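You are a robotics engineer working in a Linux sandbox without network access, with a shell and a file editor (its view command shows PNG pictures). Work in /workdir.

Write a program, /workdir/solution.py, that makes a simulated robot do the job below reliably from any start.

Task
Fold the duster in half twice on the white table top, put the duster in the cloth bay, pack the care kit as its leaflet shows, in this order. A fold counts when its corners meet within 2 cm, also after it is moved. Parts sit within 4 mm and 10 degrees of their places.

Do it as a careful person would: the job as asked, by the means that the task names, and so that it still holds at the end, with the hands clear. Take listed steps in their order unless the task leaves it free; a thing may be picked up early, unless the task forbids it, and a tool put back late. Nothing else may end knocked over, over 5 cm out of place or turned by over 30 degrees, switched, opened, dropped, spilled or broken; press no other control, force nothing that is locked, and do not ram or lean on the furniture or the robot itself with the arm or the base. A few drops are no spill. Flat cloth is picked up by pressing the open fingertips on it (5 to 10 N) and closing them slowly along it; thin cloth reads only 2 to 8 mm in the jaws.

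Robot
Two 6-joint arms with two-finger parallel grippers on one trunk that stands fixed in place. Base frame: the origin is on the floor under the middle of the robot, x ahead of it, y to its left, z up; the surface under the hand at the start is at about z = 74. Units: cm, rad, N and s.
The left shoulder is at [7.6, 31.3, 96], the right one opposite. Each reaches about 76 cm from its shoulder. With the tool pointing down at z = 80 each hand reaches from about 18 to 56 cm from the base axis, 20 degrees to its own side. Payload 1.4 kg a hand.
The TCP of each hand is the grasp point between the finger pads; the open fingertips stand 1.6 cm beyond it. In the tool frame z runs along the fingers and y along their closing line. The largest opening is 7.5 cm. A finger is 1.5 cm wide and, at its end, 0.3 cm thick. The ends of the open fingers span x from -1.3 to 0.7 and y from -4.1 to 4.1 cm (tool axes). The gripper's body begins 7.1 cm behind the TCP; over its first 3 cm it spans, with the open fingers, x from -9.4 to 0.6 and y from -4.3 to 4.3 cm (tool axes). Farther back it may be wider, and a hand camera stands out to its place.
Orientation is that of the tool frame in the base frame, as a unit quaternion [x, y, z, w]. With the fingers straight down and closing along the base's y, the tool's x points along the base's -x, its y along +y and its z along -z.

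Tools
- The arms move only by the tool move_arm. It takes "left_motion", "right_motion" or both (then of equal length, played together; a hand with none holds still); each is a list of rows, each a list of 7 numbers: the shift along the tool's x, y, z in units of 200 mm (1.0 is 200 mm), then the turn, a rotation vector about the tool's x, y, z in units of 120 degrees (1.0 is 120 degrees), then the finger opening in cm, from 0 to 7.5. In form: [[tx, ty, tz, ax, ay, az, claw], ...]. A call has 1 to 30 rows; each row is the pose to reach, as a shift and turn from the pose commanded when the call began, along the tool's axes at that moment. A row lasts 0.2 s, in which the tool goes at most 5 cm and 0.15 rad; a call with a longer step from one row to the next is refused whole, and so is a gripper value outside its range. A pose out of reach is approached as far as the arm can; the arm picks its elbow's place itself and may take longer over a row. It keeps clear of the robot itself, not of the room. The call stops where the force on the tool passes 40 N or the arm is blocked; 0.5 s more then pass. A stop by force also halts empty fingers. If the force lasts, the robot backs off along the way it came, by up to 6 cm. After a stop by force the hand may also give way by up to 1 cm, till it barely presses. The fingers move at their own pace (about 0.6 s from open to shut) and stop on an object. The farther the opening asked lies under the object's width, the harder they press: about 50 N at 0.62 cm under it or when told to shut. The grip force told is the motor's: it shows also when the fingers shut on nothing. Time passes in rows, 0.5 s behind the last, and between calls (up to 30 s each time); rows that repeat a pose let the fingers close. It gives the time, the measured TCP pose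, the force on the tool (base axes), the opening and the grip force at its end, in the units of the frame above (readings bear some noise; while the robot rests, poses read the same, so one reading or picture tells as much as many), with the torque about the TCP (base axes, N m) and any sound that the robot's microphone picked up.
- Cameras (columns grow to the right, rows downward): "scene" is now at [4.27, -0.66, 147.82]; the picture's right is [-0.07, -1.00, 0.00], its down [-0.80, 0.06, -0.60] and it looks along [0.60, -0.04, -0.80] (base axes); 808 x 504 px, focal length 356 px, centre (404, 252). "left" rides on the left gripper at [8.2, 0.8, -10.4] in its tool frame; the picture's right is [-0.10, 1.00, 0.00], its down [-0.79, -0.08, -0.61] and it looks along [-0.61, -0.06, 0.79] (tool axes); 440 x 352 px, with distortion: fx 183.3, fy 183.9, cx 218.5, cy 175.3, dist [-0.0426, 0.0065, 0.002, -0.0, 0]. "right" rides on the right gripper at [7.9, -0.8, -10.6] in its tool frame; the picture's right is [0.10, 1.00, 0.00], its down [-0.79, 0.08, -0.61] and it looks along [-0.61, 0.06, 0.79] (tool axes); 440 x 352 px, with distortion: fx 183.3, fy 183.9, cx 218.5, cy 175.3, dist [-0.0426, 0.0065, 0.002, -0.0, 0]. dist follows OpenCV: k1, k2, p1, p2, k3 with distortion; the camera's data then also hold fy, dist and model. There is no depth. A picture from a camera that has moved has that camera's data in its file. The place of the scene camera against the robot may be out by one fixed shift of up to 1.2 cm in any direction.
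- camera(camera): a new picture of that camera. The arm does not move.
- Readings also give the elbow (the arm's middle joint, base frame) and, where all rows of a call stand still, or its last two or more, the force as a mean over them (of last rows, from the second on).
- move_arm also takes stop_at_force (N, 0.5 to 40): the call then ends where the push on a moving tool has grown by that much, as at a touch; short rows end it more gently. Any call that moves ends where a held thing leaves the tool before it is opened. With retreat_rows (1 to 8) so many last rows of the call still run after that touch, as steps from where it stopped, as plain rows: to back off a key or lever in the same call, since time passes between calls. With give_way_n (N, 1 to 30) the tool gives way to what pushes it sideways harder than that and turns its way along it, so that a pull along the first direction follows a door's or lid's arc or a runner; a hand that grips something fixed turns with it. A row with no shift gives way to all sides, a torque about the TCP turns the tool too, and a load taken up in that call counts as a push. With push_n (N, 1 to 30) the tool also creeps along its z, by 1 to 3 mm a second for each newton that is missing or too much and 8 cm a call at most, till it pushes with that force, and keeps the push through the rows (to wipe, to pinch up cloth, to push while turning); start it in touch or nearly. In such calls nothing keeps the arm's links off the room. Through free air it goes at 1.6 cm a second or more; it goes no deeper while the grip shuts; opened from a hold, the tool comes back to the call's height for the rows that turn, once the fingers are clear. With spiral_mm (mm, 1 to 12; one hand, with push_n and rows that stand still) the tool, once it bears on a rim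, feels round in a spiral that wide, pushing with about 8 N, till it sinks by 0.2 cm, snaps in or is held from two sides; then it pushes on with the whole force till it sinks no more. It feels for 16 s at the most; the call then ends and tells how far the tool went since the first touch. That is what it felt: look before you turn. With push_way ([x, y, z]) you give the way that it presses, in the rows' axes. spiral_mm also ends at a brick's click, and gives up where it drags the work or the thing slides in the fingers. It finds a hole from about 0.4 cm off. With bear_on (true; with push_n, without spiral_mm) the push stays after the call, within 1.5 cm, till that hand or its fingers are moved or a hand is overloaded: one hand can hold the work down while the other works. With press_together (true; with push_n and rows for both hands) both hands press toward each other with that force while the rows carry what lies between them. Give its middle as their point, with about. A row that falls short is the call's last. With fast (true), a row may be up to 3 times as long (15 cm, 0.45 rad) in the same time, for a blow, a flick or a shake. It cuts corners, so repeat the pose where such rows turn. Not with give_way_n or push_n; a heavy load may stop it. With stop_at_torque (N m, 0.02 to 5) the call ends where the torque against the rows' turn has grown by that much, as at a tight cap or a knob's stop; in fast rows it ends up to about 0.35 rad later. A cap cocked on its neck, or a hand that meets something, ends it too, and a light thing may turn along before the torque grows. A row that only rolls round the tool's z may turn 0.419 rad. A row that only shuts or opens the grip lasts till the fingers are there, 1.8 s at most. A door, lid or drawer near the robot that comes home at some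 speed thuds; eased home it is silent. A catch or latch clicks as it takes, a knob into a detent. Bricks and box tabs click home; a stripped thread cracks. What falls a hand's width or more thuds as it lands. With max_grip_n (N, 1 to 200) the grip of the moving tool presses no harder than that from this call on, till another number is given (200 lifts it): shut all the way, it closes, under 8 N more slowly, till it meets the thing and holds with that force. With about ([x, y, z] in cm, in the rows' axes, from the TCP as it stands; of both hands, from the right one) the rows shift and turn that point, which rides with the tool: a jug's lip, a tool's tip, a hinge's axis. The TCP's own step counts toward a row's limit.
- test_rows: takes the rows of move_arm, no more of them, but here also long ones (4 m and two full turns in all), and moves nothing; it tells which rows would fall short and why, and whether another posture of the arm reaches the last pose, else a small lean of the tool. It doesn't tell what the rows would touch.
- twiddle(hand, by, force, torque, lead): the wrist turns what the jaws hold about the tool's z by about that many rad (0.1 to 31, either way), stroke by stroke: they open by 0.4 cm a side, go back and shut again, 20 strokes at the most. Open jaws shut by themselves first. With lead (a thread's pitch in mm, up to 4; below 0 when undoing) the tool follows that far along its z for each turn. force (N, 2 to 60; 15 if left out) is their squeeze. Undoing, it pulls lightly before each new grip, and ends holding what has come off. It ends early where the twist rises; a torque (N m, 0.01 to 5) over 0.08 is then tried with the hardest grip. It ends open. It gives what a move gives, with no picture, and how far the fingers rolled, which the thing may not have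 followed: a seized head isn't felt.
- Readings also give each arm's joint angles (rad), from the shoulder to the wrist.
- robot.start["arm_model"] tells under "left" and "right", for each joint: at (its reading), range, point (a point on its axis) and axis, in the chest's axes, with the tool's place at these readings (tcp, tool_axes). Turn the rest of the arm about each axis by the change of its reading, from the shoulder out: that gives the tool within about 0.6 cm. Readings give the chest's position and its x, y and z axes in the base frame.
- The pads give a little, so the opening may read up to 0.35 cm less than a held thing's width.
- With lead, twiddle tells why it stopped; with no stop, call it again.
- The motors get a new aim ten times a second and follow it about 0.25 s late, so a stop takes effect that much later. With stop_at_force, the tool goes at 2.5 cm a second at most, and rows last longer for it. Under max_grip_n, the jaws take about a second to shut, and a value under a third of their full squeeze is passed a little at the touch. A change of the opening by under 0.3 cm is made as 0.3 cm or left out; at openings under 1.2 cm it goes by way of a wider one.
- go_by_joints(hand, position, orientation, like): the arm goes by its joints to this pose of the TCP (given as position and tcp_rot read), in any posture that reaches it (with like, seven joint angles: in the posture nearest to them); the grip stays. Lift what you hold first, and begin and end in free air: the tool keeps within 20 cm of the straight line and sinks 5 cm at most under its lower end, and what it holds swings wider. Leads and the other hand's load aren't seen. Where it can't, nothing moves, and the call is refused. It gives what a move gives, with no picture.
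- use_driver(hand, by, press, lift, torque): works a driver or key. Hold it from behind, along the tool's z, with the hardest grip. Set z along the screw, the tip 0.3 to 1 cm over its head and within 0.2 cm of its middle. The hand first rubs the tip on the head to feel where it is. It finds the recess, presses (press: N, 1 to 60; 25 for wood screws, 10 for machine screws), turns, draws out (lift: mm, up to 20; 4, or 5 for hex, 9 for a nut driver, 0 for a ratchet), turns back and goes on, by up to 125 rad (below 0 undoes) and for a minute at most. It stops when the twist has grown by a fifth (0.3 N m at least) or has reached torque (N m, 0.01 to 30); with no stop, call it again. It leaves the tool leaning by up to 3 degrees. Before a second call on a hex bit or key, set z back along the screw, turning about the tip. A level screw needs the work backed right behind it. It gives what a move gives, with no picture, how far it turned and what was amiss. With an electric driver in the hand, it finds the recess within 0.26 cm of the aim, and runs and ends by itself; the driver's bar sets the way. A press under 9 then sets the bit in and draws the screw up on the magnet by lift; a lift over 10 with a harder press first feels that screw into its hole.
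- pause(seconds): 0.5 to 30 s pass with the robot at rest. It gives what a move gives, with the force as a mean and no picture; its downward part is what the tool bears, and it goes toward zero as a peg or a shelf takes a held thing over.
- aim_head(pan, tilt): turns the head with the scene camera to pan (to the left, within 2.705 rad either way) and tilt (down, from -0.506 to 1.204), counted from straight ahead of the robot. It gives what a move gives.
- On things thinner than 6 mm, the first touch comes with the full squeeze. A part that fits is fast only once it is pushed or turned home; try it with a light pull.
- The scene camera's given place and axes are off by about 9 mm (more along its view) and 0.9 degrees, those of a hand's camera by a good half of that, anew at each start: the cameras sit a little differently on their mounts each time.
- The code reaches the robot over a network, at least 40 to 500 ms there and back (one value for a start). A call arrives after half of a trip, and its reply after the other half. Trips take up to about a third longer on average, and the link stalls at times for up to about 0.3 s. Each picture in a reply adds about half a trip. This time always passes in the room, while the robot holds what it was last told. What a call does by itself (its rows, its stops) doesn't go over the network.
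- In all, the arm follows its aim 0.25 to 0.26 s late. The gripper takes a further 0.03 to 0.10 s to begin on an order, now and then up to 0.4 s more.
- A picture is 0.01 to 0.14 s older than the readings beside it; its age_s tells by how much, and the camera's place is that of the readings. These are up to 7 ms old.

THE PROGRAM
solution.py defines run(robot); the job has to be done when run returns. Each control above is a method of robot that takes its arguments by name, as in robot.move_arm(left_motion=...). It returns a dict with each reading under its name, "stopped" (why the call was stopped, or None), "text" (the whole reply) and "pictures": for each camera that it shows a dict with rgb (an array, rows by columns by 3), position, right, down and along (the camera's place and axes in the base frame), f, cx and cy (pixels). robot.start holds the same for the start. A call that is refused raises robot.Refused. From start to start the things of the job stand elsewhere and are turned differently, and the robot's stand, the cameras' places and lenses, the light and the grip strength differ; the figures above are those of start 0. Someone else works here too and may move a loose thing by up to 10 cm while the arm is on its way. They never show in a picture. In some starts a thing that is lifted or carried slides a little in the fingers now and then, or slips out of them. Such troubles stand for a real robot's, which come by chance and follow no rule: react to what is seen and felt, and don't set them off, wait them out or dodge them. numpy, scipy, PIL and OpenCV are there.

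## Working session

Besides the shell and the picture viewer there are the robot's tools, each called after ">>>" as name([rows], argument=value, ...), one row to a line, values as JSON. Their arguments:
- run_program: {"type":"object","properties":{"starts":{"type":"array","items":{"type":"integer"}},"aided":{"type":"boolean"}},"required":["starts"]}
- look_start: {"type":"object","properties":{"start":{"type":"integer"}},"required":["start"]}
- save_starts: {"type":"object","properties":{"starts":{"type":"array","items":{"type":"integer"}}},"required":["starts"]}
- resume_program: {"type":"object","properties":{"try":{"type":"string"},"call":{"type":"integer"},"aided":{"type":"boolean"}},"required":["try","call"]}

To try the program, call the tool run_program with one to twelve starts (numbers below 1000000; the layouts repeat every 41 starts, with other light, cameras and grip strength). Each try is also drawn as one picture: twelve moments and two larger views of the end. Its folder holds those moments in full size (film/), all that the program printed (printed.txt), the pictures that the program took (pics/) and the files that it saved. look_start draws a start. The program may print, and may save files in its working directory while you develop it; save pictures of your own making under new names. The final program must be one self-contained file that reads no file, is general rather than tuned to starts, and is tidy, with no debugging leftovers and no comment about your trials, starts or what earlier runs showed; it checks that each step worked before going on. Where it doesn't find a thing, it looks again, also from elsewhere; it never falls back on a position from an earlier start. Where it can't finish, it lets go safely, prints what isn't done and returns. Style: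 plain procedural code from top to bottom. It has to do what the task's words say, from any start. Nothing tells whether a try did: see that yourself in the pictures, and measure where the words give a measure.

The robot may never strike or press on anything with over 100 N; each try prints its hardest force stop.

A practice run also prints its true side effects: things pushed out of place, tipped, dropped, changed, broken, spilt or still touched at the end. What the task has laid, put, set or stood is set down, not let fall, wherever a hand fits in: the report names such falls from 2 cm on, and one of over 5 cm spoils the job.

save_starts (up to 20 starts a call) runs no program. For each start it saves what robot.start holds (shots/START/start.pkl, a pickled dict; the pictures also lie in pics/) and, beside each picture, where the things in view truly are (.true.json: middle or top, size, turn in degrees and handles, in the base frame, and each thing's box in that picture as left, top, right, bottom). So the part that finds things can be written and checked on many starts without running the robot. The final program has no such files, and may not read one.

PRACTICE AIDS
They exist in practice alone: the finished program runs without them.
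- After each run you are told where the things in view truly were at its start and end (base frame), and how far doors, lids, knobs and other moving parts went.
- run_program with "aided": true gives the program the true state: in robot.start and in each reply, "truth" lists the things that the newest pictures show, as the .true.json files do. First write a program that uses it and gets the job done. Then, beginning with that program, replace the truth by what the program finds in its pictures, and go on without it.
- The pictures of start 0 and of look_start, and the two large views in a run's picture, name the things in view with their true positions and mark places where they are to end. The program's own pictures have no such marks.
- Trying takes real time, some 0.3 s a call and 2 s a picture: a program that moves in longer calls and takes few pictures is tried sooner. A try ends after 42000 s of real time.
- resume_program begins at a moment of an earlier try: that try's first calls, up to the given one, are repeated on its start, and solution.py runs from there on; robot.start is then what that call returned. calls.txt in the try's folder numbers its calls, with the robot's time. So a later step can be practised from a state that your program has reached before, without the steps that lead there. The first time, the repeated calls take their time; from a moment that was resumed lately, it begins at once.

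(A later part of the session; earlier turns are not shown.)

```bash
cd /workdir/dev; cat e_cloth.py | sed -n 520,1076p | cut -c1-260 | head -c 29500
```

```text
    print("SMOOTH", tr())  # DEV
    for again in (False, True):
        for hand, corner in list(far.items()):
            seen = corner_in(look(hand), corner, 3.5) or dict(corner, blunt=True)
            if again and not seen["blunt"] and norm(seen["tip"] - corner["tip"]) < 1.2:
                del far[hand]
            else:
                far[hand] = dict(corner, tip=np.maximum(seen["tip"], [corner["tip"][0] - 1.0, -math.inf]))
        if far:
            brush(far, 10.0)


def turn_out(near, far, holds, mirrored):
    """The near hand takes a corner, the other one the edge beside it. They hang the duster and lay it out sideways,
    so that the corner's other edge comes to face the robot."""
    take_up(holds)
    side, span = SIDE[near], np.clip(norm(between_hands()), 17.0, 19.5)
    across, out = heading(-0.44 * side), heading(1.13 * side)
    inner = np.array([max(32.5, S["zone"][0] + 3), max(-10.0, S["table"][1] - 7) if near == "left" else 10.0])
    start, way = (inner - out * 2, out) if mirrored else (inner + out * (HANGS + 3), -out)

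    def ways(stations):
        return {near: [holding(near, spot, height, tool(angle_of(across), 0.3)) for spot, height in stations],
                far: [holding(far, spot + span * across, max(height, 3.5), tool(bearing(far, spot + span * across)))
                      for spot, height in stations]}

    carry_cloth({hand: [raised(S["aim"][hand], 8.0)] for hand in SIDE})
    carry_cloth(ways([(start + 8 * way + [2, 0], HANGS + 6), (start, HANGS + 6)]))
    stations = ((0, HANGS + 1.5), (2, HANGS - 1), (HANGS + 1, 3.5), (HANGS + 4, 0.8))
    carry_cloth(ways([(start + way * gone, height) for gone, height in stations]))
    let_go(*SIDE, wide=5.0)
    S["trailing"] = start


def by_corner(outline, corner, way):
    """Takes a square corner and the straight edge that leaves it this way round."""
    leg = leg_of(outline, corner, way, 0, 26)
    near, far = sorted(SIDE, key=lambda hand: SIDE[hand] * (leg[81] - corner["tip"])[1])
    at_corner = edge_hold(near, corner, way, 0.3, openness(outline) < 0.6)
    for k in (81, 89, 73, 95) if at_corner else ():
        spot = leg[k] + 3.0 * way * left_of(unit(leg[k + 8] - leg[k - 8]))
        holds = {near: at_corner, far: hold_at(far, spot, bearing(far, spot) + np.array([0, 0.5, -0.5, 1, -1]), 0.0)}
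        if fit_together(holds):
            top("turn", pts=[hold["spot"] for hold in holds.values()], outline=outline); print("TURN", near, way)  # DEV
            turn_out(near, far, holds, way != SIDE[near])
            return True
    return False


def end_hold(hand, end, other):
    """The plan for pinching a point that sticks out, facing the other hand's point."""
    along = other - end["tip"]
    inward = unit(end["inward"] + 0.3 * unit(along))
    return hold_at(hand, end["tip"] + OFF_TIP * inward, [angle_of(inward + weight * unit(along)) for weight in (0.5, 2, 9)],
                   pitch_for(norm(along) - 4))


def by_ends(outline, left, right):
    """Takes two points that stick out and lays the duster out between them."""
    holds = {"left": end_hold("left", left, right["tip"]), "right": end_hold("right", right, left["tip"])}
    if not fit_together(holds):
        return False
    top("ends", pts=[hold["spot"] for hold in holds.values()], outline=outline); print("ENDS")  # DEV
    take_up(holds)
    lay_out(max(norm(between_hands()) - 1, 15.0))
    let_go(*SIDE)
    return True


def by_point(outline, edge, inward):
    """One hand takes the top layer near the border and draws the duster across the zone. The other one takes the
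    corner that trails, and both lay it out."""
    for hand in sorted(SIDE, key=lambda hand: norm(edge - BASE[hand][:2]) + 15 * SIDE[hand] * inward[1]):
        hold = hold_at(hand, edge + 4.2 * inward, angle_of(inward) + np.array([0, 0.5, -0.5, math.pi, 1, -1]), 0.1, 4.6)
        if hold:
            break
    else:
        return False
    top("trail", pts=[hold["spot"]], outline=outline); print("TRAIL")  # DEV
    take_up({hand: hold})
    carry_cloth({hand: trailing_way(hand)}, 3.5)
    other, held = other_hand(hand), tip_of(hand)[:2]
    tail = max(corners_of(see_cloth("tail")), key=lambda end: norm(end["tip"] - held), default=None)
    hold = tail and norm(tail["tip"] - held) > 18 and end_hold(other, tail, held)
    if hold and gap(hand) < 0.45:
        take_up({other: hold})
        lay_out(max(norm(between_hands()) - 1, 15.0))
        let_go(*SIDE)
    else:
        let_go(hand)
        S["trailing"] = tail["tip"] if tail else S["zone"]
    return True


def near_corners(outline):
    """The corners that face the robot if the duster lies nearly square, whether they show or not; else None."""
    middle, angle, length, width = rectangle_of(outline)
    ahead = heading(wrap(angle, math.pi / 2))
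    across = np.ptp(outline @ left_of(ahead))
    if openness(outline) < 0.7 or area_of(outline) < 0.85 * length * width or abs(across - CLOTH) > 1.5:
        return None
    corners = end_corners(middle + ahead * (((outline - middle) @ ahead).min() + 0.3), -ahead, across - 0.6)
    return {hand: dict(corner, ear=math.sqrt(2) * np.linalg.norm(outline - corner["tip"], axis=1).min())
            for hand, corner in corners.items()}


def ways_to_spread(outline):
    """What the duster might be taken by: (merit, the step, its arguments)."""
    corners, middle, is_open, found = corners_of(outline), outline.mean(0), openness(outline) > 0.33, []
    for first in corners:
        from_tail, flaw = norm(first["tip"] - S["trailing"]), min(first["flaw"], 1.5)
        found.append((8 + 25 * (not is_open) + 0.5 * norm(first["tip"] - middle) - 0.2 * from_tail - 2 * flaw, by_point,
                      (first["tip"], unit(first["inward"] + unit(middle - first["tip"])))))
        for way in (1, -1):
            rough = line_of(leg_of(outline, first, way, 1, 21))[2]
            if flaw < 1 and rough < 0.55 and is_open:
                found.append((39 - 8 * flaw - 0.3 * from_tail - 10 * rough, by_corner, (first, way)))
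        for second in corners:
            between, along = first["tip"] - second["tip"], (second["index"] - first["index"]) % len(outline) * SPACING
            length, flaws = norm(between), (flaw, min(second["flaw"], 1.5))
            if unit(between)[1] > 0.5 and length > 17:
                merit = min(length, 28) - 4 * sum(flaws) - 0.3 * (first["tip"] + second["tip"] - 2 * middle)[0]
                found.append((merit - 10 * (along > length + 8 and openness(outline) > 0.6), by_ends, (first, second)))
                if max(flaws) < 1.1 and 24.5 < length < CLOTH + 1.4 and 21 < along < length + 1.5 and openness(outline) > 0.45:
                    merit = 65 if length > CLOTH - 1.2 else 40
                    found.append((merit - sum(flaws), by_edge, ({"left": first, "right": second},)))
    if near_corners(outline):
        found.append((52, by_edge, (near_corners(outline),)))
    for k in range(0, len(outline), 16):
        found.append((0.0, by_point, (outline[k - 4], left_of(unit(outline[k] - outline[k - 8])))))
    return found


def spread_more(outline, chance):
    """Makes the most promising step towards a duster that hangs by one hem; chance varies the choice."""
    def rank(way):
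        return chance * S["dice"].normal() - way[0] + 15 * (way[1] is not by_corner and way[1].__name__ == S["last step"])

    for _, step, arguments in sorted(ways_to_spread(outline), key=rank):
        if step(outline, *arguments):
            S["last step"] = step.__name__
            return
    raise Failed("the duster lies out of reach")


# ---------------------------------------------------------------- folding

# How far short of the far end, and how high, the hands pass as they lay half of the duster down and turn back over it.
FOLDING = [(1, HANGS - 0.9), (5, 23), (10.5, 20), (15, 17.3), (18.3, 14.5), (16, 11), (13, 9.2), (9.5, 6.3, 0.3 * TRAIL)]


def end_corners(end, outward, width):
    """By hand, the corners of an end of this width as they should be."""
    along = left_of(outward) * np.sign(outward[0])
    return {hand: {"tip": end + side * width / 2 * along, "inward": unit(-outward - side * along), "legs": 7.0}
            for hand, side in SIDE.items()}


def open_along(way, steps, hands=tuple(SIDE)):
    """Lets go of what was laid down going this way. The fingers on that side keep their place while the others open;
    each step gives the opening, and how far the hands have gone on and up."""
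    start, frames = {hand: S["aim"][hand] for hand in hands}, []
    for opening, ahead, up in steps:
        frames.append({})
        for hand, (p, R) in start.items():
            tip = placed(TIP, (p, R)) + R[:, 1] * np.sign(R[:2, 1] @ -way) * opening / 2 + at(way * ahead, up)
            frames[-1][hand] = (*holding(hand, tip[:2], tip[2] - S["felt table"][hand], R), opening)
    play(frames)


def slip_off(way, reach=5.0):
    """The fingers open a little as they go on, so that the hem unrolls between them and slides out."""
    steps = [(0.7, 0.6, 0)] + [(1.5, ahead, 0) for ahead in np.arange(1.4, reach, 0.67)]
    open_along(way, steps + [(3.0, reach + 0.3, 1.0), (4.5, reach + 0.3, 3.5)])


def lay_on(far, span):
    """Lays the hem that the hands hold on the far corners, a little short of the end that the second fold will turn
    over. Gives these corners as last seen."""
    ahead = -left_of(unit(far["left"]["tip"] - far["right"]["tip"]))
    for stations in ([(HELD + 3.0, 3.1, TRAIL)] * 2, [(HELD + 0.8, 1.6, TRAIL)] + [(HELD, 1.1, TRAIL)] * 2):
        ends = {hand: corner["tip"] + lag_of(hand, 3.0)[:2] * [0, 1] for hand, corner in far.items()}
        carry_cloth(facing((ends["left"] + ends["right"]) / 2 - [0, 0.3], ahead, span, stations), 1.2)
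        if len(stations) == 2:
            far = {hand: corner_in(look(hand), dict(corner, legs=4.75), 1.5, CLOTH_Z + 0.2) or corner for hand, corner in far.items()}
    for hand in SIDE: keep(look(hand), "down"); print("DOWN", hand, "tip-far", (tip_of(hand)[:2] - far[hand]["tip"]) @ np.array([ahead, left_of(ahead)]).T, tr() and [(np.array(c) + at(gauge(), 0) - tip_of(hand)).round(1).tolist() for c in tr()[0] if norm(c - t
    slip_off(ahead)
    return far, ahead


def brush(corners, start, yaw=0.5):
    """A pinch leaves a corner curled. From start inside these corners, the shut fingertips feel for the cloth, pass
    outwards close over it, and press the corners flat. They make up for the arms' lag on the way."""
    def poses(inside, height):
        return {hand: (at(corner["tip"] + corner["inward"] * [inside, min(inside, 5.0)], levels[hand] + height)
                       - axes[hand] @ TIP + behind[hand], axes[hand]) for hand, corner in corners.items()}

    def run_through(stations):
        return play(rows_through([{hand: (*pose, 0.0) for hand, pose in poses(*station).items()} for station in stations], 0.8))

    axes = {hand: holding(hand, corner["tip"], 0.0, tool(-yaw * SIDE[hand]))[1] for hand, corner in corners.items()}
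    levels, behind = S["felt table"], {hand: np.zeros(3) for hand in corners}
    S["grip"].update({hand: 0.0 for hand in corners})
    approach(poses(start + 2, 4.0))
    for k, stations in enumerate([[(start, 2.0)], [(start + 1.5, 2.2), (start, 0.9)], [(start - 1, 0.55), (4.5, 0.55)]]):
        if not run_through(stations + stations[-1:]):
            break
        behind = {hand: lag_of(hand, 2.0) for hand in corners}
        patted("brush%d" % k, corners, levels)  # DEV
        if k == 0:
            run_through([(start, -1.0)] * 2)
            levels = {hand: tip_of(hand)[2] for hand in corners}
            patted("level", corners, S["felt table"])  # DEV
    else:
        run_through([(0.7, 0.5)] * 2); patted("swept", corners, levels)  # DEV
        run_through([(0.7, 0.5)] + [(0.7, -1.0)] * 3)
        patted("pressed", corners, levels)  # DEV
    travel({hand: [raised(S["aim"][hand], 3.0), pose] for hand, pose in poses(2.5, 5.0).items()}, 1.5)
    patted("free", corners, levels)  # DEV


def first_fold(span):
    """With a hem in the hands: hangs the duster, lays its lower half down towards the robot and the hem on its far
    end. Tells whether that end came to lie flat; if not, the hands still hold the duster."""
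    end = np.array([max(43.0, S["zone"][0] + 14.5), max(0.5, S["zone"][1])])
    carry_cloth(abreast(hanging_stations(end[0] + 8 - S["zone"][0]), span))
    carry_cloth(facing(end, heading(0), span, [(-8, HANGS + 2)] + [(-8, HANGS + 0.8)] * 4 + FOLDING), 1.5)
    far = {hand: corner_in(look(hand), corner, 4.0) for hand, corner in end_corners(end, heading(0), CLOTH).items()}
    between = all(far.values()) and far["left"]["tip"] - far["right"]["tip"]
    print("FAR", between, norm(between), tr())  # DEV
    if abs(norm(between) - CLOTH - 0.3) > 1.3 or abs(between[0]) > 1.3 or min(corner["fit"] for corner in far.values()) < 0.72:
        return False
    far, ahead = lay_on(far, span)
    S["folds"] = 1
    for hand in SIDE: keep(look(hand), "laid" + hand)  # DEV
    print("LAID", strip_err(ahead))  # DEV
    brush(far, 6.0)
    S["askew"] = not layers_meet(far, 1.9, 1.9)
    return True


def unfold(outline):
    """Takes the top layer of a first fold that has gone wrong and lays the duster out again."""
    middle, angle, length, width = rectangle_of(outline)
    ahead = heading(angle + math.pi / 2)
    holds = {hand: corner_hold(hand, corner, -SIDE[hand], pitch_for(length - 5), 2.5, 6.6, -2.0)
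             for hand, corner in end_corners(middle + ahead * width / 2, ahead, length).items()}
    print("UNFOLD")  # DEV
    if fit_together(holds):
        take_up(holds)
        lay_out(norm(between_hands()), HANGS - 2.2)
        smooth_far_hem()


def turn_strip(outline):
    """Presses both hands on the duster that is folded once and turns it till it points ahead, clear of the leaflet."""
    middle, first, _, _ = rectangle_of(outline)
    beside_leaflet = S["table"][1] + 56 - S["table"][0] if S["table"][0] < 54 else -math.inf
    goal, frames = np.array([max(49.0, S["zone"][0] + 17), np.clip(beside_leaflet, -1.5, 8.0)]), []
    for share in [0] * 5 + list(np.linspace(0, 1, 20)) + [1] * 2:
        angle, centre = first - share * (first + 0.08 * np.sign(first)), middle + share * (goal - middle)
        frames.append({hand: holding(hand, centre - side * 9 * heading(angle), 0.5, rot([-0.3 * side * math.cos(angle), 0, 0])
                                     @ tool(angle + 0.455 - 0.925 * side)) for hand, side in SIDE.items()})
    S["grip"].update({hand: 0.0 for hand in SIDE})
    approach({hand: raised(pose, 4.0) for hand, pose in frames[0].items()})
    if play(rows_through([{hand: (*raised(pose, up), 0.0) for hand, pose in frames[0].items()} for up in (1.5, 0.3, 0.3)], 2.0)):
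        press([{hand: (p - at(give_of(hand, (p, R)), 0) * min(k / 4, 1), R, 0.0) for hand, (p, R) in frame.items()}
               for k, frame in enumerate(frames)], 4)
    travel({hand: [(S["aim"][hand][0] + [0, side, 3.0], S["aim"][hand][1])] for hand, side in SIDE.items()}, 2.0)


def at_hem(ahead, trail, pitch):
    return rot(at(left_of(ahead) * trail, 0)) @ tool(angle_of(ahead) - math.pi / 2, pitch)


def at_crease(ahead, trail, yaw):
    return rot(at(left_of(ahead) * trail, 0)) @ rot(at(0.45 * ahead, 0)) @ tool(angle_of(ahead) + yaw)


def take_both_layers(corners, ahead):
    """Takes the near end of the strip. A scoop would leave the lower of the two loose corners lying. So the right hand
    lifts the crease, and the left one slides a finger under both hems beside the corners that still lie."""
    def crease_up(share):
        spot = crease + share ** 2 * (3.0 * ahead + 3.0 * along)
        return holding("right", spot, 8.4 * share, at_crease(ahead, 0.4 * share ** 2, 0.0), ahead)

    def under_hem(depth, height, opening=6.0):
        R = at_hem(ahead, -0.6, 0.6)
        lower_tip = at(corner + depth * ahead - 3.7 * along, TABLE_Z + height) + behind
        return lower_tip + R[:, 1] * np.sign(R[:2, 1] @ ahead) * opening / 2 - R @ TIP, R, float(opening)

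    along, corner, behind = left_of(ahead), corners["left"]["tip"], np.zeros(3)
    hold = corner_hold("right", corners["right"], 1, 0.12, 2.7, 2.6)
    if hold is None:
        raise LostHold
    corner = corner + take_up({"right": hold}, layers=2)["right"]["corner"]["tip"] - corners["right"]["tip"]
    crease, S["grip"]["left"] = tip_of("right")[:2], 6.0
    carry_cloth({"right": [crease_up(share) for share in (0.35, 0.6, 0.8, 1, 1)]}, 1.0)
    outline = see_cloth("tent")
    moved = max(outline[np.linalg.norm(outline - corner, axis=1) < 5], default=corner,
                key=lambda point: point @ (0.38 * along - 0.92 * ahead)) - corner
    corner = corner + along * (moved @ along) + ahead * np.clip(moved @ ahead - 0.55, -2.0, 0.6)
    print("TENT", (corner - corners["left"]["tip"]) @ np.array([ahead, along]).T, tr() and sorted([((np.array(c[:2]) + gauge() - corner) @ np.array([ahead, along]).T).round(1).tolist() for c in tr()[0]], key=norm)[:2])  # DEV
    p, R, _ = under_hem(-1.5, 4.0)
    approach({"left": (p + at(5 * along, 0), R)})
    play(rows_through([{"left": under_hem(-1.5, height)} for height in (3.5, 2.0, 2.0, 2.0)], 1.0))
    behind = lag_of("left", 1.5)
    print("behind", behind); show("ready", ahead)  # DEV
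    play(rows_through([{"left": under_hem(depth, 1.1)} for depth in (-0.7, 1.6, 1.6)], 0.8))
    show("in", ahead)  # DEV
    for height in (1.1, 1.6):
        if play([{"left": under_hem(1.6, height, opening)} for opening in (*np.arange(gap("left"), 0.6, -0.4), 0, 0, 0)]):
            break
    show("shut", ahead)  # DEV
    if not all(map(has_cloth, SIDE)) or gap("left") > 0.3:
        play(rows_through([{"left": under_hem(-3, 4.0, 3.0)}], 0.5))
        travel({"right": [crease_up(share) for share in (0.8, 0.6, 0.4, 0.15)]}, 1.0)
        raise LostHold


def with_strip(corner, span, stations):
    """The ways of the hands that hold the strip's end, through stations: how far short of this far left corner, how
    high, and how much the fingers trail. The twist of the crease in the right hand takes up some cloth."""
    ahead = heading(angle_of(corner["inward"]) + 0.75 * math.pi)
    twist = max(-1.1, -1.2 - angle_of(ahead))
    left = corner["tip"] - 4.2 * left_of(ahead)
    right = left - span * left_of(ahead)
    return {"left": [holding("left", left - short * ahead, height, at_hem(ahead, trail, 0.3), ahead)
                     for short, height, trail in stations],
            "right": [holding("right", right - short * ahead, 0.85 * height, at_crease(ahead, max(trail, 0.4), twist), ahead)
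                      for short, height, trail in stations]}


def second_fold(outline):
    """Folds the strip into a square: takes its near end, draws the strip into reach, and lays that end on the far one."""
    middle, angle, length, width = rectangle_of(outline)
    ahead = heading(angle)
    corners = end_corners(middle - ahead * length / 2, -ahead, width)
    set_layers(ahead); S["P0"] = corners["left"]["tip"]; print("START", layers(ahead))  # DEV
    take_both_layers(corners, ahead)
    S["askew"], span = True, norm(tip_of("left") - tip_of("right")) + TAUT
    drawn = max(42.0, S["zone"][0] + 14) - corners["left"]["tip"][0]
    far = {"tip": corners["left"]["tip"] + drawn * ahead, "inward": heading(angle - 0.75 * math.pi), "legs": 4.75}
    carry_cloth(with_strip(far, span, [(drawn - 4, 6.5, -0.2), (13, 12.5, 0), (18.5, 15.8, 0)]), 1.5)
    for reach, stations in ((7.0, [(16, 11.8, 0), (12, 10.2, 0.1), (8.5, 7.6, 0.35)]), (2.5, [(4.7, 4.2, TRAIL)] * 2),
                            (1.5, [(2.4, 2.4, TRAIL)] + [(2.2, 1.4, TRAIL)] * 2)):
        show("lay", ahead)  # DEV
        seen = corner_in(look("left"), far, reach, CLOTH_Z + 0.3)
        far = seen or far
        behind = lag_of("left", 3.0)[:2] * [0, 1]
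        carry_cloth(with_strip(dict(far, tip=far["tip"] + behind), span, stations), 1.3)
    show("down", ahead)  # DEV
    ahead = heading(angle_of(far["inward"]) + 0.75 * math.pi)
    open_along(ahead, [(0.8, 0.4, 0), (1.6, 1, 0), (2.4, 1.6, 0), (3.2, 2.2, 0.2), (4, 3, 0.6), (4, 3.5, 1.6), (4, 3.8, 3), (4, 3.8, 4)])
    S.update({"folds": 2, "open corner": angle_of(-far["inward"])})
    keep(look("left"), "Lreleased"); print("RELEASED", layers(ahead))  # DEV
    withdraw(["right"])
    S["askew"] = not layers_meet({"left": far}, 2.45, 2.8)


# ---------------------------------------------------------------- putting the duster in the bay

# The way of the fingers that tow the duster over the rim: x and y from the middle of the bay, and the height.
TOWING = [(-9.2, 14.5, 6), (-7.6, 10.7, 7), (-5.6, 6.9, 6.5), (-1.8, 1.1, 5.2), (1.2, -2.2, 3.4), (5.5, -5.9, 1.6)]


def diagonal_of(outline):
    """The middle of the folded duster, and the way from there to its open corner."""
    middle, angle, length, width = rectangle_of(outline)
    S["open corner"] += wrap(angle + math.pi / 4 - S["open corner"], math.pi / 2)
    out = heading(S["open corner"])
    return middle, out * (width + length) / math.sqrt(8)


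def from_bay(x, y):
    return placed(np.array([BAY_X + x, y, 0]), S["caddy"])[:2]


def beside_bay():
    """Where the middle of the folded duster lies before it is towed into the bay."""
    return np.maximum(from_bay(-14, 24.5), [27.0, -math.inf])


def turn_to_bay():
    """How far the folded duster has to turn for the corner where its creases meet to point at the bay."""
    return wrap(angle_of(S["caddy"][1][:, 0]) + 2.21 - S["open corner"])


def is_beside_bay(outline):
    middle, _ = diagonal_of(outline)
    return norm(middle - beside_bay()) < 4.5 and abs(turn_to_bay()) < 0.4


def slide_to_bay(outline):
    """Presses the open fingertips on the folded duster and slides it beside the bay."""
    middle, diagonal = diagonal_of(outline)
    turn = turn_to_bay()
    poses = [holding("right", middle + share * (beside_bay() - middle), 0.7,
                     tool(bearing("right", (middle + beside_bay()) / 2) + turn * (share - 0.5)))
             for share in list(np.linspace(0, 1, 27)) + [1] * 3]
    S["grip"]["right"] = 7.0
    approach({"right": raised(poses[0], 4.0)})
    if play(rows_through([{"right": (*raised(poses[0], up), 7.0)} for up in (1.5, 0.5, 0.5)], 2.0)):
        bear_evenly({"right": poses[0]}, 4)
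        p0, R0 = S["aim"]["right"]
        press([{"right": (p + p0 - poses[0][0], R0 @ poses[0][1].T @ R, 7.0)} for p, R in poses], 4)
        S["open corner"] += turn
    st("right", "slid")  # DEV
    straight("right", *raised(S["aim"]["right"], 5.0), step=1.5)


def stow(outline):
    """Scoops up the corner where both creases meet, which holds all layers alike, and tows the duster into the bay."""
    middle, diagonal = diagonal_of(outline)
    inward, depth = unit(diagonal), 5.0
    hold = hold_at("right", middle - diagonal + inward * (depth - OUTSIDE) / 2,
                   angle_of(inward) - math.pi / 2 + np.array([0, 0.2, -0.2, -0.4]), 0.1, depth + OUTSIDE,
                   {"tip": middle - diagonal, "inward": inward}, inward)
    if hold is None:
        raise LostHold
    R, turn = take_up({"right": hold}, 8, 4)["right"]["pose"][1], turn_to_bay() + 0.1
    watch("right", "got"); print("GOT", layers(heading(S["open corner"] - math.pi / 4)))  # DEV
    way = [holding("right", tip_of("right")[:2] - 2 * inward, 3.0, R)]
    way += [holding("right", from_bay(x, y), height, rot([0, 0, turn]) @ R) for x, y, height in TOWING]
    carry_cloth({"right": way}, 1.3)
    S.update({"folds": 3, "open corner": S["open corner"] + turn})
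    watch("right", "tow"); print("TOW", layers(heading(S["open corner"] - math.pi / 4)))  # DEV
    steps = [(opening, 0.8 * opening, 0) for opening in (0.6, 1.2, 1.8, 2.4, 3, 3)] + [(3, 2.4, up) for up in (1.5, 3, 5, 7)]
    open_along(-heading(S["open corner"]), steps, ["right"])


def corner_views(corners):
    """Close pictures of these corners, from outside and from so low down that the edges of the layers show."""
    poses = {}
    for hand, corner in corners.items():
        spot = corner["tip"] + 6.5 * corner["inward"]
        yaw = bearing(hand, spot) + np.clip(wrap(angle_of(corner["inward"]) - bearing(hand, spot)), -1.7, 1.7)
        poses[hand] = holding(hand, spot, 2.4 + 8 * level_at(spot), tool(yaw, 0.62 - 0.5 * level_at(spot)))
        S["grip"][hand] = OPEN
    approach(poses)
    return {hand: look(hand) for hand in corners}


def edge_marks(light):
    """Where this even picture of a corner shows sharp lines; those along its rows or columns may be faint."""
    detail, marks = cv2.GaussianBlur(light, (0, 0), 1.5) - cv2.GaussianBlur(light, (0, 0), 3.2), 0
    for across, down, least in ((0.1, 0.1, 0.014), (12, 0.1, 0.011), (0.1, 12, 0.011)):
        drawn_out = cv2.GaussianBlur(detail, (0, 0), sigmaX=across, sigmaY=down)
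        contrast = cv2.GaussianBlur(np.hypot(drawn_out, 3 * np.hypot(*np.gradient(drawn_out))), (0, 0), 1.5)
        crest = contrast > 0.7 * cv2.dilate(contrast, np.ones((15, 15))) * (across != down)
        marks |= np.uint8(crest & (contrast > max(least, 2.6 * np.median(contrast[100:, 100:]))))
    _, labels, sizes, _ = cv2.connectedComponentsWithStats(marks)
    return marks * (sizes[:, 2:4].max(1) > 24)[labels]


def corner_patch(view, image, corner, z):
    """An even grid round a corner, with its rows and columns along the legs, and what the image shows there."""
    legs = np.array([heading(angle_of(corner["inward"]) + side * math.pi / 4) for side in (1, -1)])
    spots = corner["tip"] + np.dstack(np.meshgrid(*[np.arange(-2, 8, 0.05)] * 2)) @ legs
    return spots, sample(image, project(view, np.dstack([spots, np.full(spots.shape[:2], z)])))


def top_corner(view, corner, z):
    """The corner of the top layer: the nearest point to the outline's corner that can be reached from well inside
    without crossing an edge."""
    spots, light = corner_patch(view, np.log(np.float32(view["rgb"]) + 10) @ np.float32([0.4, 0.4, 0.2]), corner, z)
    smooth = cv2.erode(1 - edge_marks(light), np.ones((31, 31)), borderValue=0)
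    smooth[:45] = smooth[:, :45] = 0
    labels = cv2.connectedComponents(smooth)[1]
    inner = labels[140:, 140:]
    if not inner.any():
        return spots[-1, -1]
    top = cv2.dilate(np.uint8(labels == np.bincount(inner[inner > 0]).argmax()), np.ones((43, 43)))
    return spots[top > 0][np.linalg.norm(spots[top > 0] - corner["tip"], axis=1).argmin()]


def outer_tips(view, corner, z):
    """The tips of the layers that stick out at this corner."""
    spots, strength = corner_patch(view, cv2.GaussianBlur(view["tones"][..., :2].sum(2), (0, 0), 0.7), corner, z)
    cloth = np.uint8(strength >= 0.6 * np.median(strength[50:140, 50:140]) + 0.4 * np.median(strength[:25]))
    labels = cv2.connectedComponents(cv2.morphologyEx(cloth, cv2.MORPH_OPEN, np.ones((11, 11))))[1]
    cloth = np.uint8(labels == np.bincount(labels[50:140, 50:140].ravel()).argmax())
    outline = outline_along(max(cv2.findContours(cloth, cv2.RETR_EXTERNAL, cv2.CHAIN_APPROX_NONE)[0], key=len), spots)
    tips, inward = [], angle_of(corner["inward"])
    for side in (1, -1):
        on_leg = outline[(outline - corner["tip"]) @ heading(inward + side * math.pi / 4) < 0.45]
        tips.append(outline[(outline @ heading(inward + side * 0.44)).argmin()])
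        tips.append(min(on_leg, key=lambda point: norm(point - corner["tip"]), default=corner["tip"]))
    return tips


def layers_meet(corners, apart, over=math.inf):
    """Whether at these corners the tips of the layers that show lie less than apart from each other, and the top one
    less than over from where the corner is given."""
    views, meet = corner_views(corners), True
    for hand, corner in corners.items():
        z = CLOTH_Z + 0.2 + level_at(corner["tip"] + 5 * corner["inward"])
        seen = corner_in(views[hand], dict(corner, legs=6.0), 3.0, z)
        tips = seen and [top_corner(views[hand], seen, z), seen["tip"], *outer_tips(views[hand], seen, z)]
        meet &= bool(seen and max(norm(a - b) for a in tips for b in tips) < apart and norm(tips[0] - corner["tip"]) < over)
        checked(hand, views[hand], corners, seen, tips)  # DEV
    meet = oracle(meet)  # DEV
    return meet


def open_corner(outline):
    middle, diagonal = diagonal_of(outline)
    return {"tip": middle + diagonal, "inward": -unit(diagonal)}


def is_strip(outline):
    _, _, length, width = rectangle_of(outline)
    print("is_strip", width, length, area_of(outline) / (width * length))  # DEV
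    return 13.9 < width < 15.7 and 28 < length < 31.5 and area_of(outline) > 0.9 * width * length


def is_square(outline):
    _, _, length, width = rectangle_of(outline)
    print("is_square", width, length, area_of(outline) / (width * length))  # DEV
    return 13.2 < width and length < 17 and area_of(outline) > 0.77 * width * length


def is_in_bay(outline):
    return np.abs(in_caddy_frame(outline) - [BAY_X, 0]).max() < BAY_HALF + 0.6


# ---------------------------------------------------------------- the cloth's place

def choose_zone():
    """The middle of the near end of the patch of table on which the duster is spread."""
    x, y = S["table"]
    S["zone"] = np.array([max(25.0, x - 33), max(y + 1.5, -1.5)])
    S["felt table"] = {hand: TABLE_Z for hand in SIDE}


def in_zone(spots, extra=0.0):
    x, y = (spots - S["zone"]).T
    return (x < 40 + extra) & (y < 26 + extra)


def note_duster(outline):
    (x, y), sizes, angle = cv2.minAreaRect(np.flo
```

```bash
cd /workdir/dev; cat mk.sh; cat build.py
```

```text
#!/bin/bash
cd /workdir/dev; cat a_core.py b_cal.py c_see.py d_parts.py e_cloth.py f_run.py dbg2.py dbg3.py dbg4.py "$@" > ../solution.py; python3 -m pyflakes ../solution.py 2>/dev/null | grep -v redefinition | head; python3 -c "import ast;ast.parse(open('../solution.py').read())"
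"""builds the final solution.py"""
import re,ast
s=''.join(open('/workdir/dev/%s.py'%f).read() for f in 'a_core b_cal c_see d_parts e_cloth f_run'.split())
s=''.join(l for l in s.splitlines(True) if not l.rstrip().endswith('# DEV'))
s=re.sub(r'see_cloth\((tag=)?"\w*"\)','see_cloth()',s)
tree=ast.parse(s)
for n in tree.body:
    for name in [n.name] if hasattr(n,'name') else [t.id for x in getattr(n,'targets',[]) for t in ast.walk(x) if isinstance(t,ast.Name)]:
        if len(re.findall(r'\b%s\b'%name,s))<2 and name!='run': print('unused',name)
open('/workdir/solution.py','w').write(s); print(len(s.splitlines()),'lines; longest',max(map(len,s.splitlines())))
```

```bash
cd /workdir/dev; tail -n 30 e_cloth.py; cd ../runs; for s in 48 66 58 68 50 69; do echo == $s; grep -n "Not done" 205_start$s/log.txt 205_start$s/printed.txt 2>/dev/null | cut -c1-200 | head -12; done
```

```text
def choose_zone():
    """The middle of the near end of the patch of table on which the duster is spread."""
    x, y = S["table"]
    S["zone"] = np.array([max(25.0, x - 33), max(y + 1.5, -1.5)])
    S["felt table"] = {hand: TABLE_Z for hand in SIDE}


def in_zone(spots, extra=0.0):
    x, y = (spots - S["zone"]).T
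    return (x < 40 + extra) & (y < 26 + extra)


def note_duster(outline):
    (x, y), sizes, angle = cv2.minAreaRect(np.float32(outline))
    S["duster"] = ((np.array([x, y, TABLE_Z]), rot([0, 0, math.radians(angle)])), np.append(sizes, 4.4) / 2, False)


def clear_zone():
    """Stands the parts that are in the duster's way farther to the left."""
    for _ in range(16):
        check_parts()
        extra = {name: 5.0 if name == "bottle" else PARTS[name]["size"][0] / 2 - 1 for name in S["parts"]}
        names = [name for name, pose in S["parts"].items() if in_zone(pose[0][:2], extra[name])]
        names.sort(key=lambda name: (name != "bottle", norm(S["parts"][name][0][:2] - BASE["left"][:2])))
        if not any(shift_part("left", name, S["zone"] + [8, 40], lambda spots: ~in_zone(spots, extra[name] + 1.5))
                   for name in names):
            print("zone left with", names)  # DEV
            break
        park("left")
== 48
205_start48/log.txt:1214:2970.3 Not done: folding the duster and putting it in the cloth bay (time).
205_start48/log.txt:1301:3161.2 Not done: packing the part 'cork' (no hand can take it where it is).
205_start48/log.txt:1435:3427.4 Not done: packing the part 'cork' (no hand can take it where it is).
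== 66
205_start66/log.txt:999:2948.7 Not done: folding the duster and putting it in the cloth bay (time).
205_start66/log.txt:1007:2977.1 Not done: packing the part 'pot' (no hand can take it where it is).
205_start66/log.txt:1069:3123.3 Not done: packing the part 'cork' (no hand can take it where it is).
205_start66/log.txt:1183:3395.6 Not done: packing the part 'pot' (no hand can take it where it is).
205_start66/log.txt:1191:3420.5 Not done: packing the part 'cork' (no hand can take it where it is).
== 58
205_start58/log.txt:1054:2915.6 Not done: folding the duster and putting it in the cloth bay (time).
205_start58/log.txt:1089:3003.7 Not done: packing the part 'tin' (no hand can take it where it is).
205_start58/log.txt:1122:3084.8 Not done: packing the part 'cork' (no hand can take it where it is).
205_start58/log.txt:1234:3347.3 Not done: packing the part 'tin' (no hand can take it where it is).
205_start58/log.txt:1242:3373.1 Not done: packing the part 'cork' (no hand can take it where it is).
== 68
205_start68/log.txt:953:2871.3 Not done: folding the duster and putting it in the cloth bay (time).
205_start68/log.txt:991:2972.8 Not done: packing the part 'tin' (no hand can take it where it is).
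205_start68/log.txt:1026:3047.7 Not done: packing the part 'cork' (no hand can take it where it is).
205_start68/log.txt:1140:3287.0 Not done: packing the part 'tin' (no hand can take it where it is).
205_start68/log.txt:1148:3310.8 Not done: packing the part 'cork' (no hand can take it where it is).
== 50
205_start50/log.txt:1035:2963.5 Not done: folding the duster and putting it in the cloth bay (time).
205_start50/log.txt:1068:3065.5 Not done: packing the part 'tin' (no hand can take it where it is).
205_start50/log.txt:1083:3167.7 Not done: packing the part 'bottle' (no hand can take it where it is).
205_start50/log.txt:1091:3198.7 Not done: packing the part 'cork' (no hand can take it where it is).
205_start50/log.txt:1234:3623.5 Not done: packing the part 'tin' (no hand can take it where it is).
205_start50/log.txt:1242:3668.1 Not done: packing the part 'bottle' (no hand can take it where it is).
205_start50/log.txt:1250:3699.1 Not done: packing the part 'cork' (no hand can take it where it is).
== 69
205_start69/log.txt:790:2949.8 Not done: folding the duster and putting it in the cloth bay (time).
205_start69/log.txt:825:3056.5 Not done: packing the part 'tin' (no hand can take it where it is).
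205_start69/log.txt:833:3134.4 Not done: packing the part 'bottle' (no hand can take it where it is).
205_start69/log.txt:841:3183.0 Not done: packing the part 'cork' (no hand can take it where it is).
205_start69/log.txt:957:3499.4 Not done: packing the part 'tin' (no hand can take it where it is).
205_start69/log.txt:965:3577.7 Not done: packing the part 'bottle' (no hand can take it where it is).
205_start69/log.txt:973:3625.3 Not done: packing the part 'cork' (no hand can take it where it is).
```

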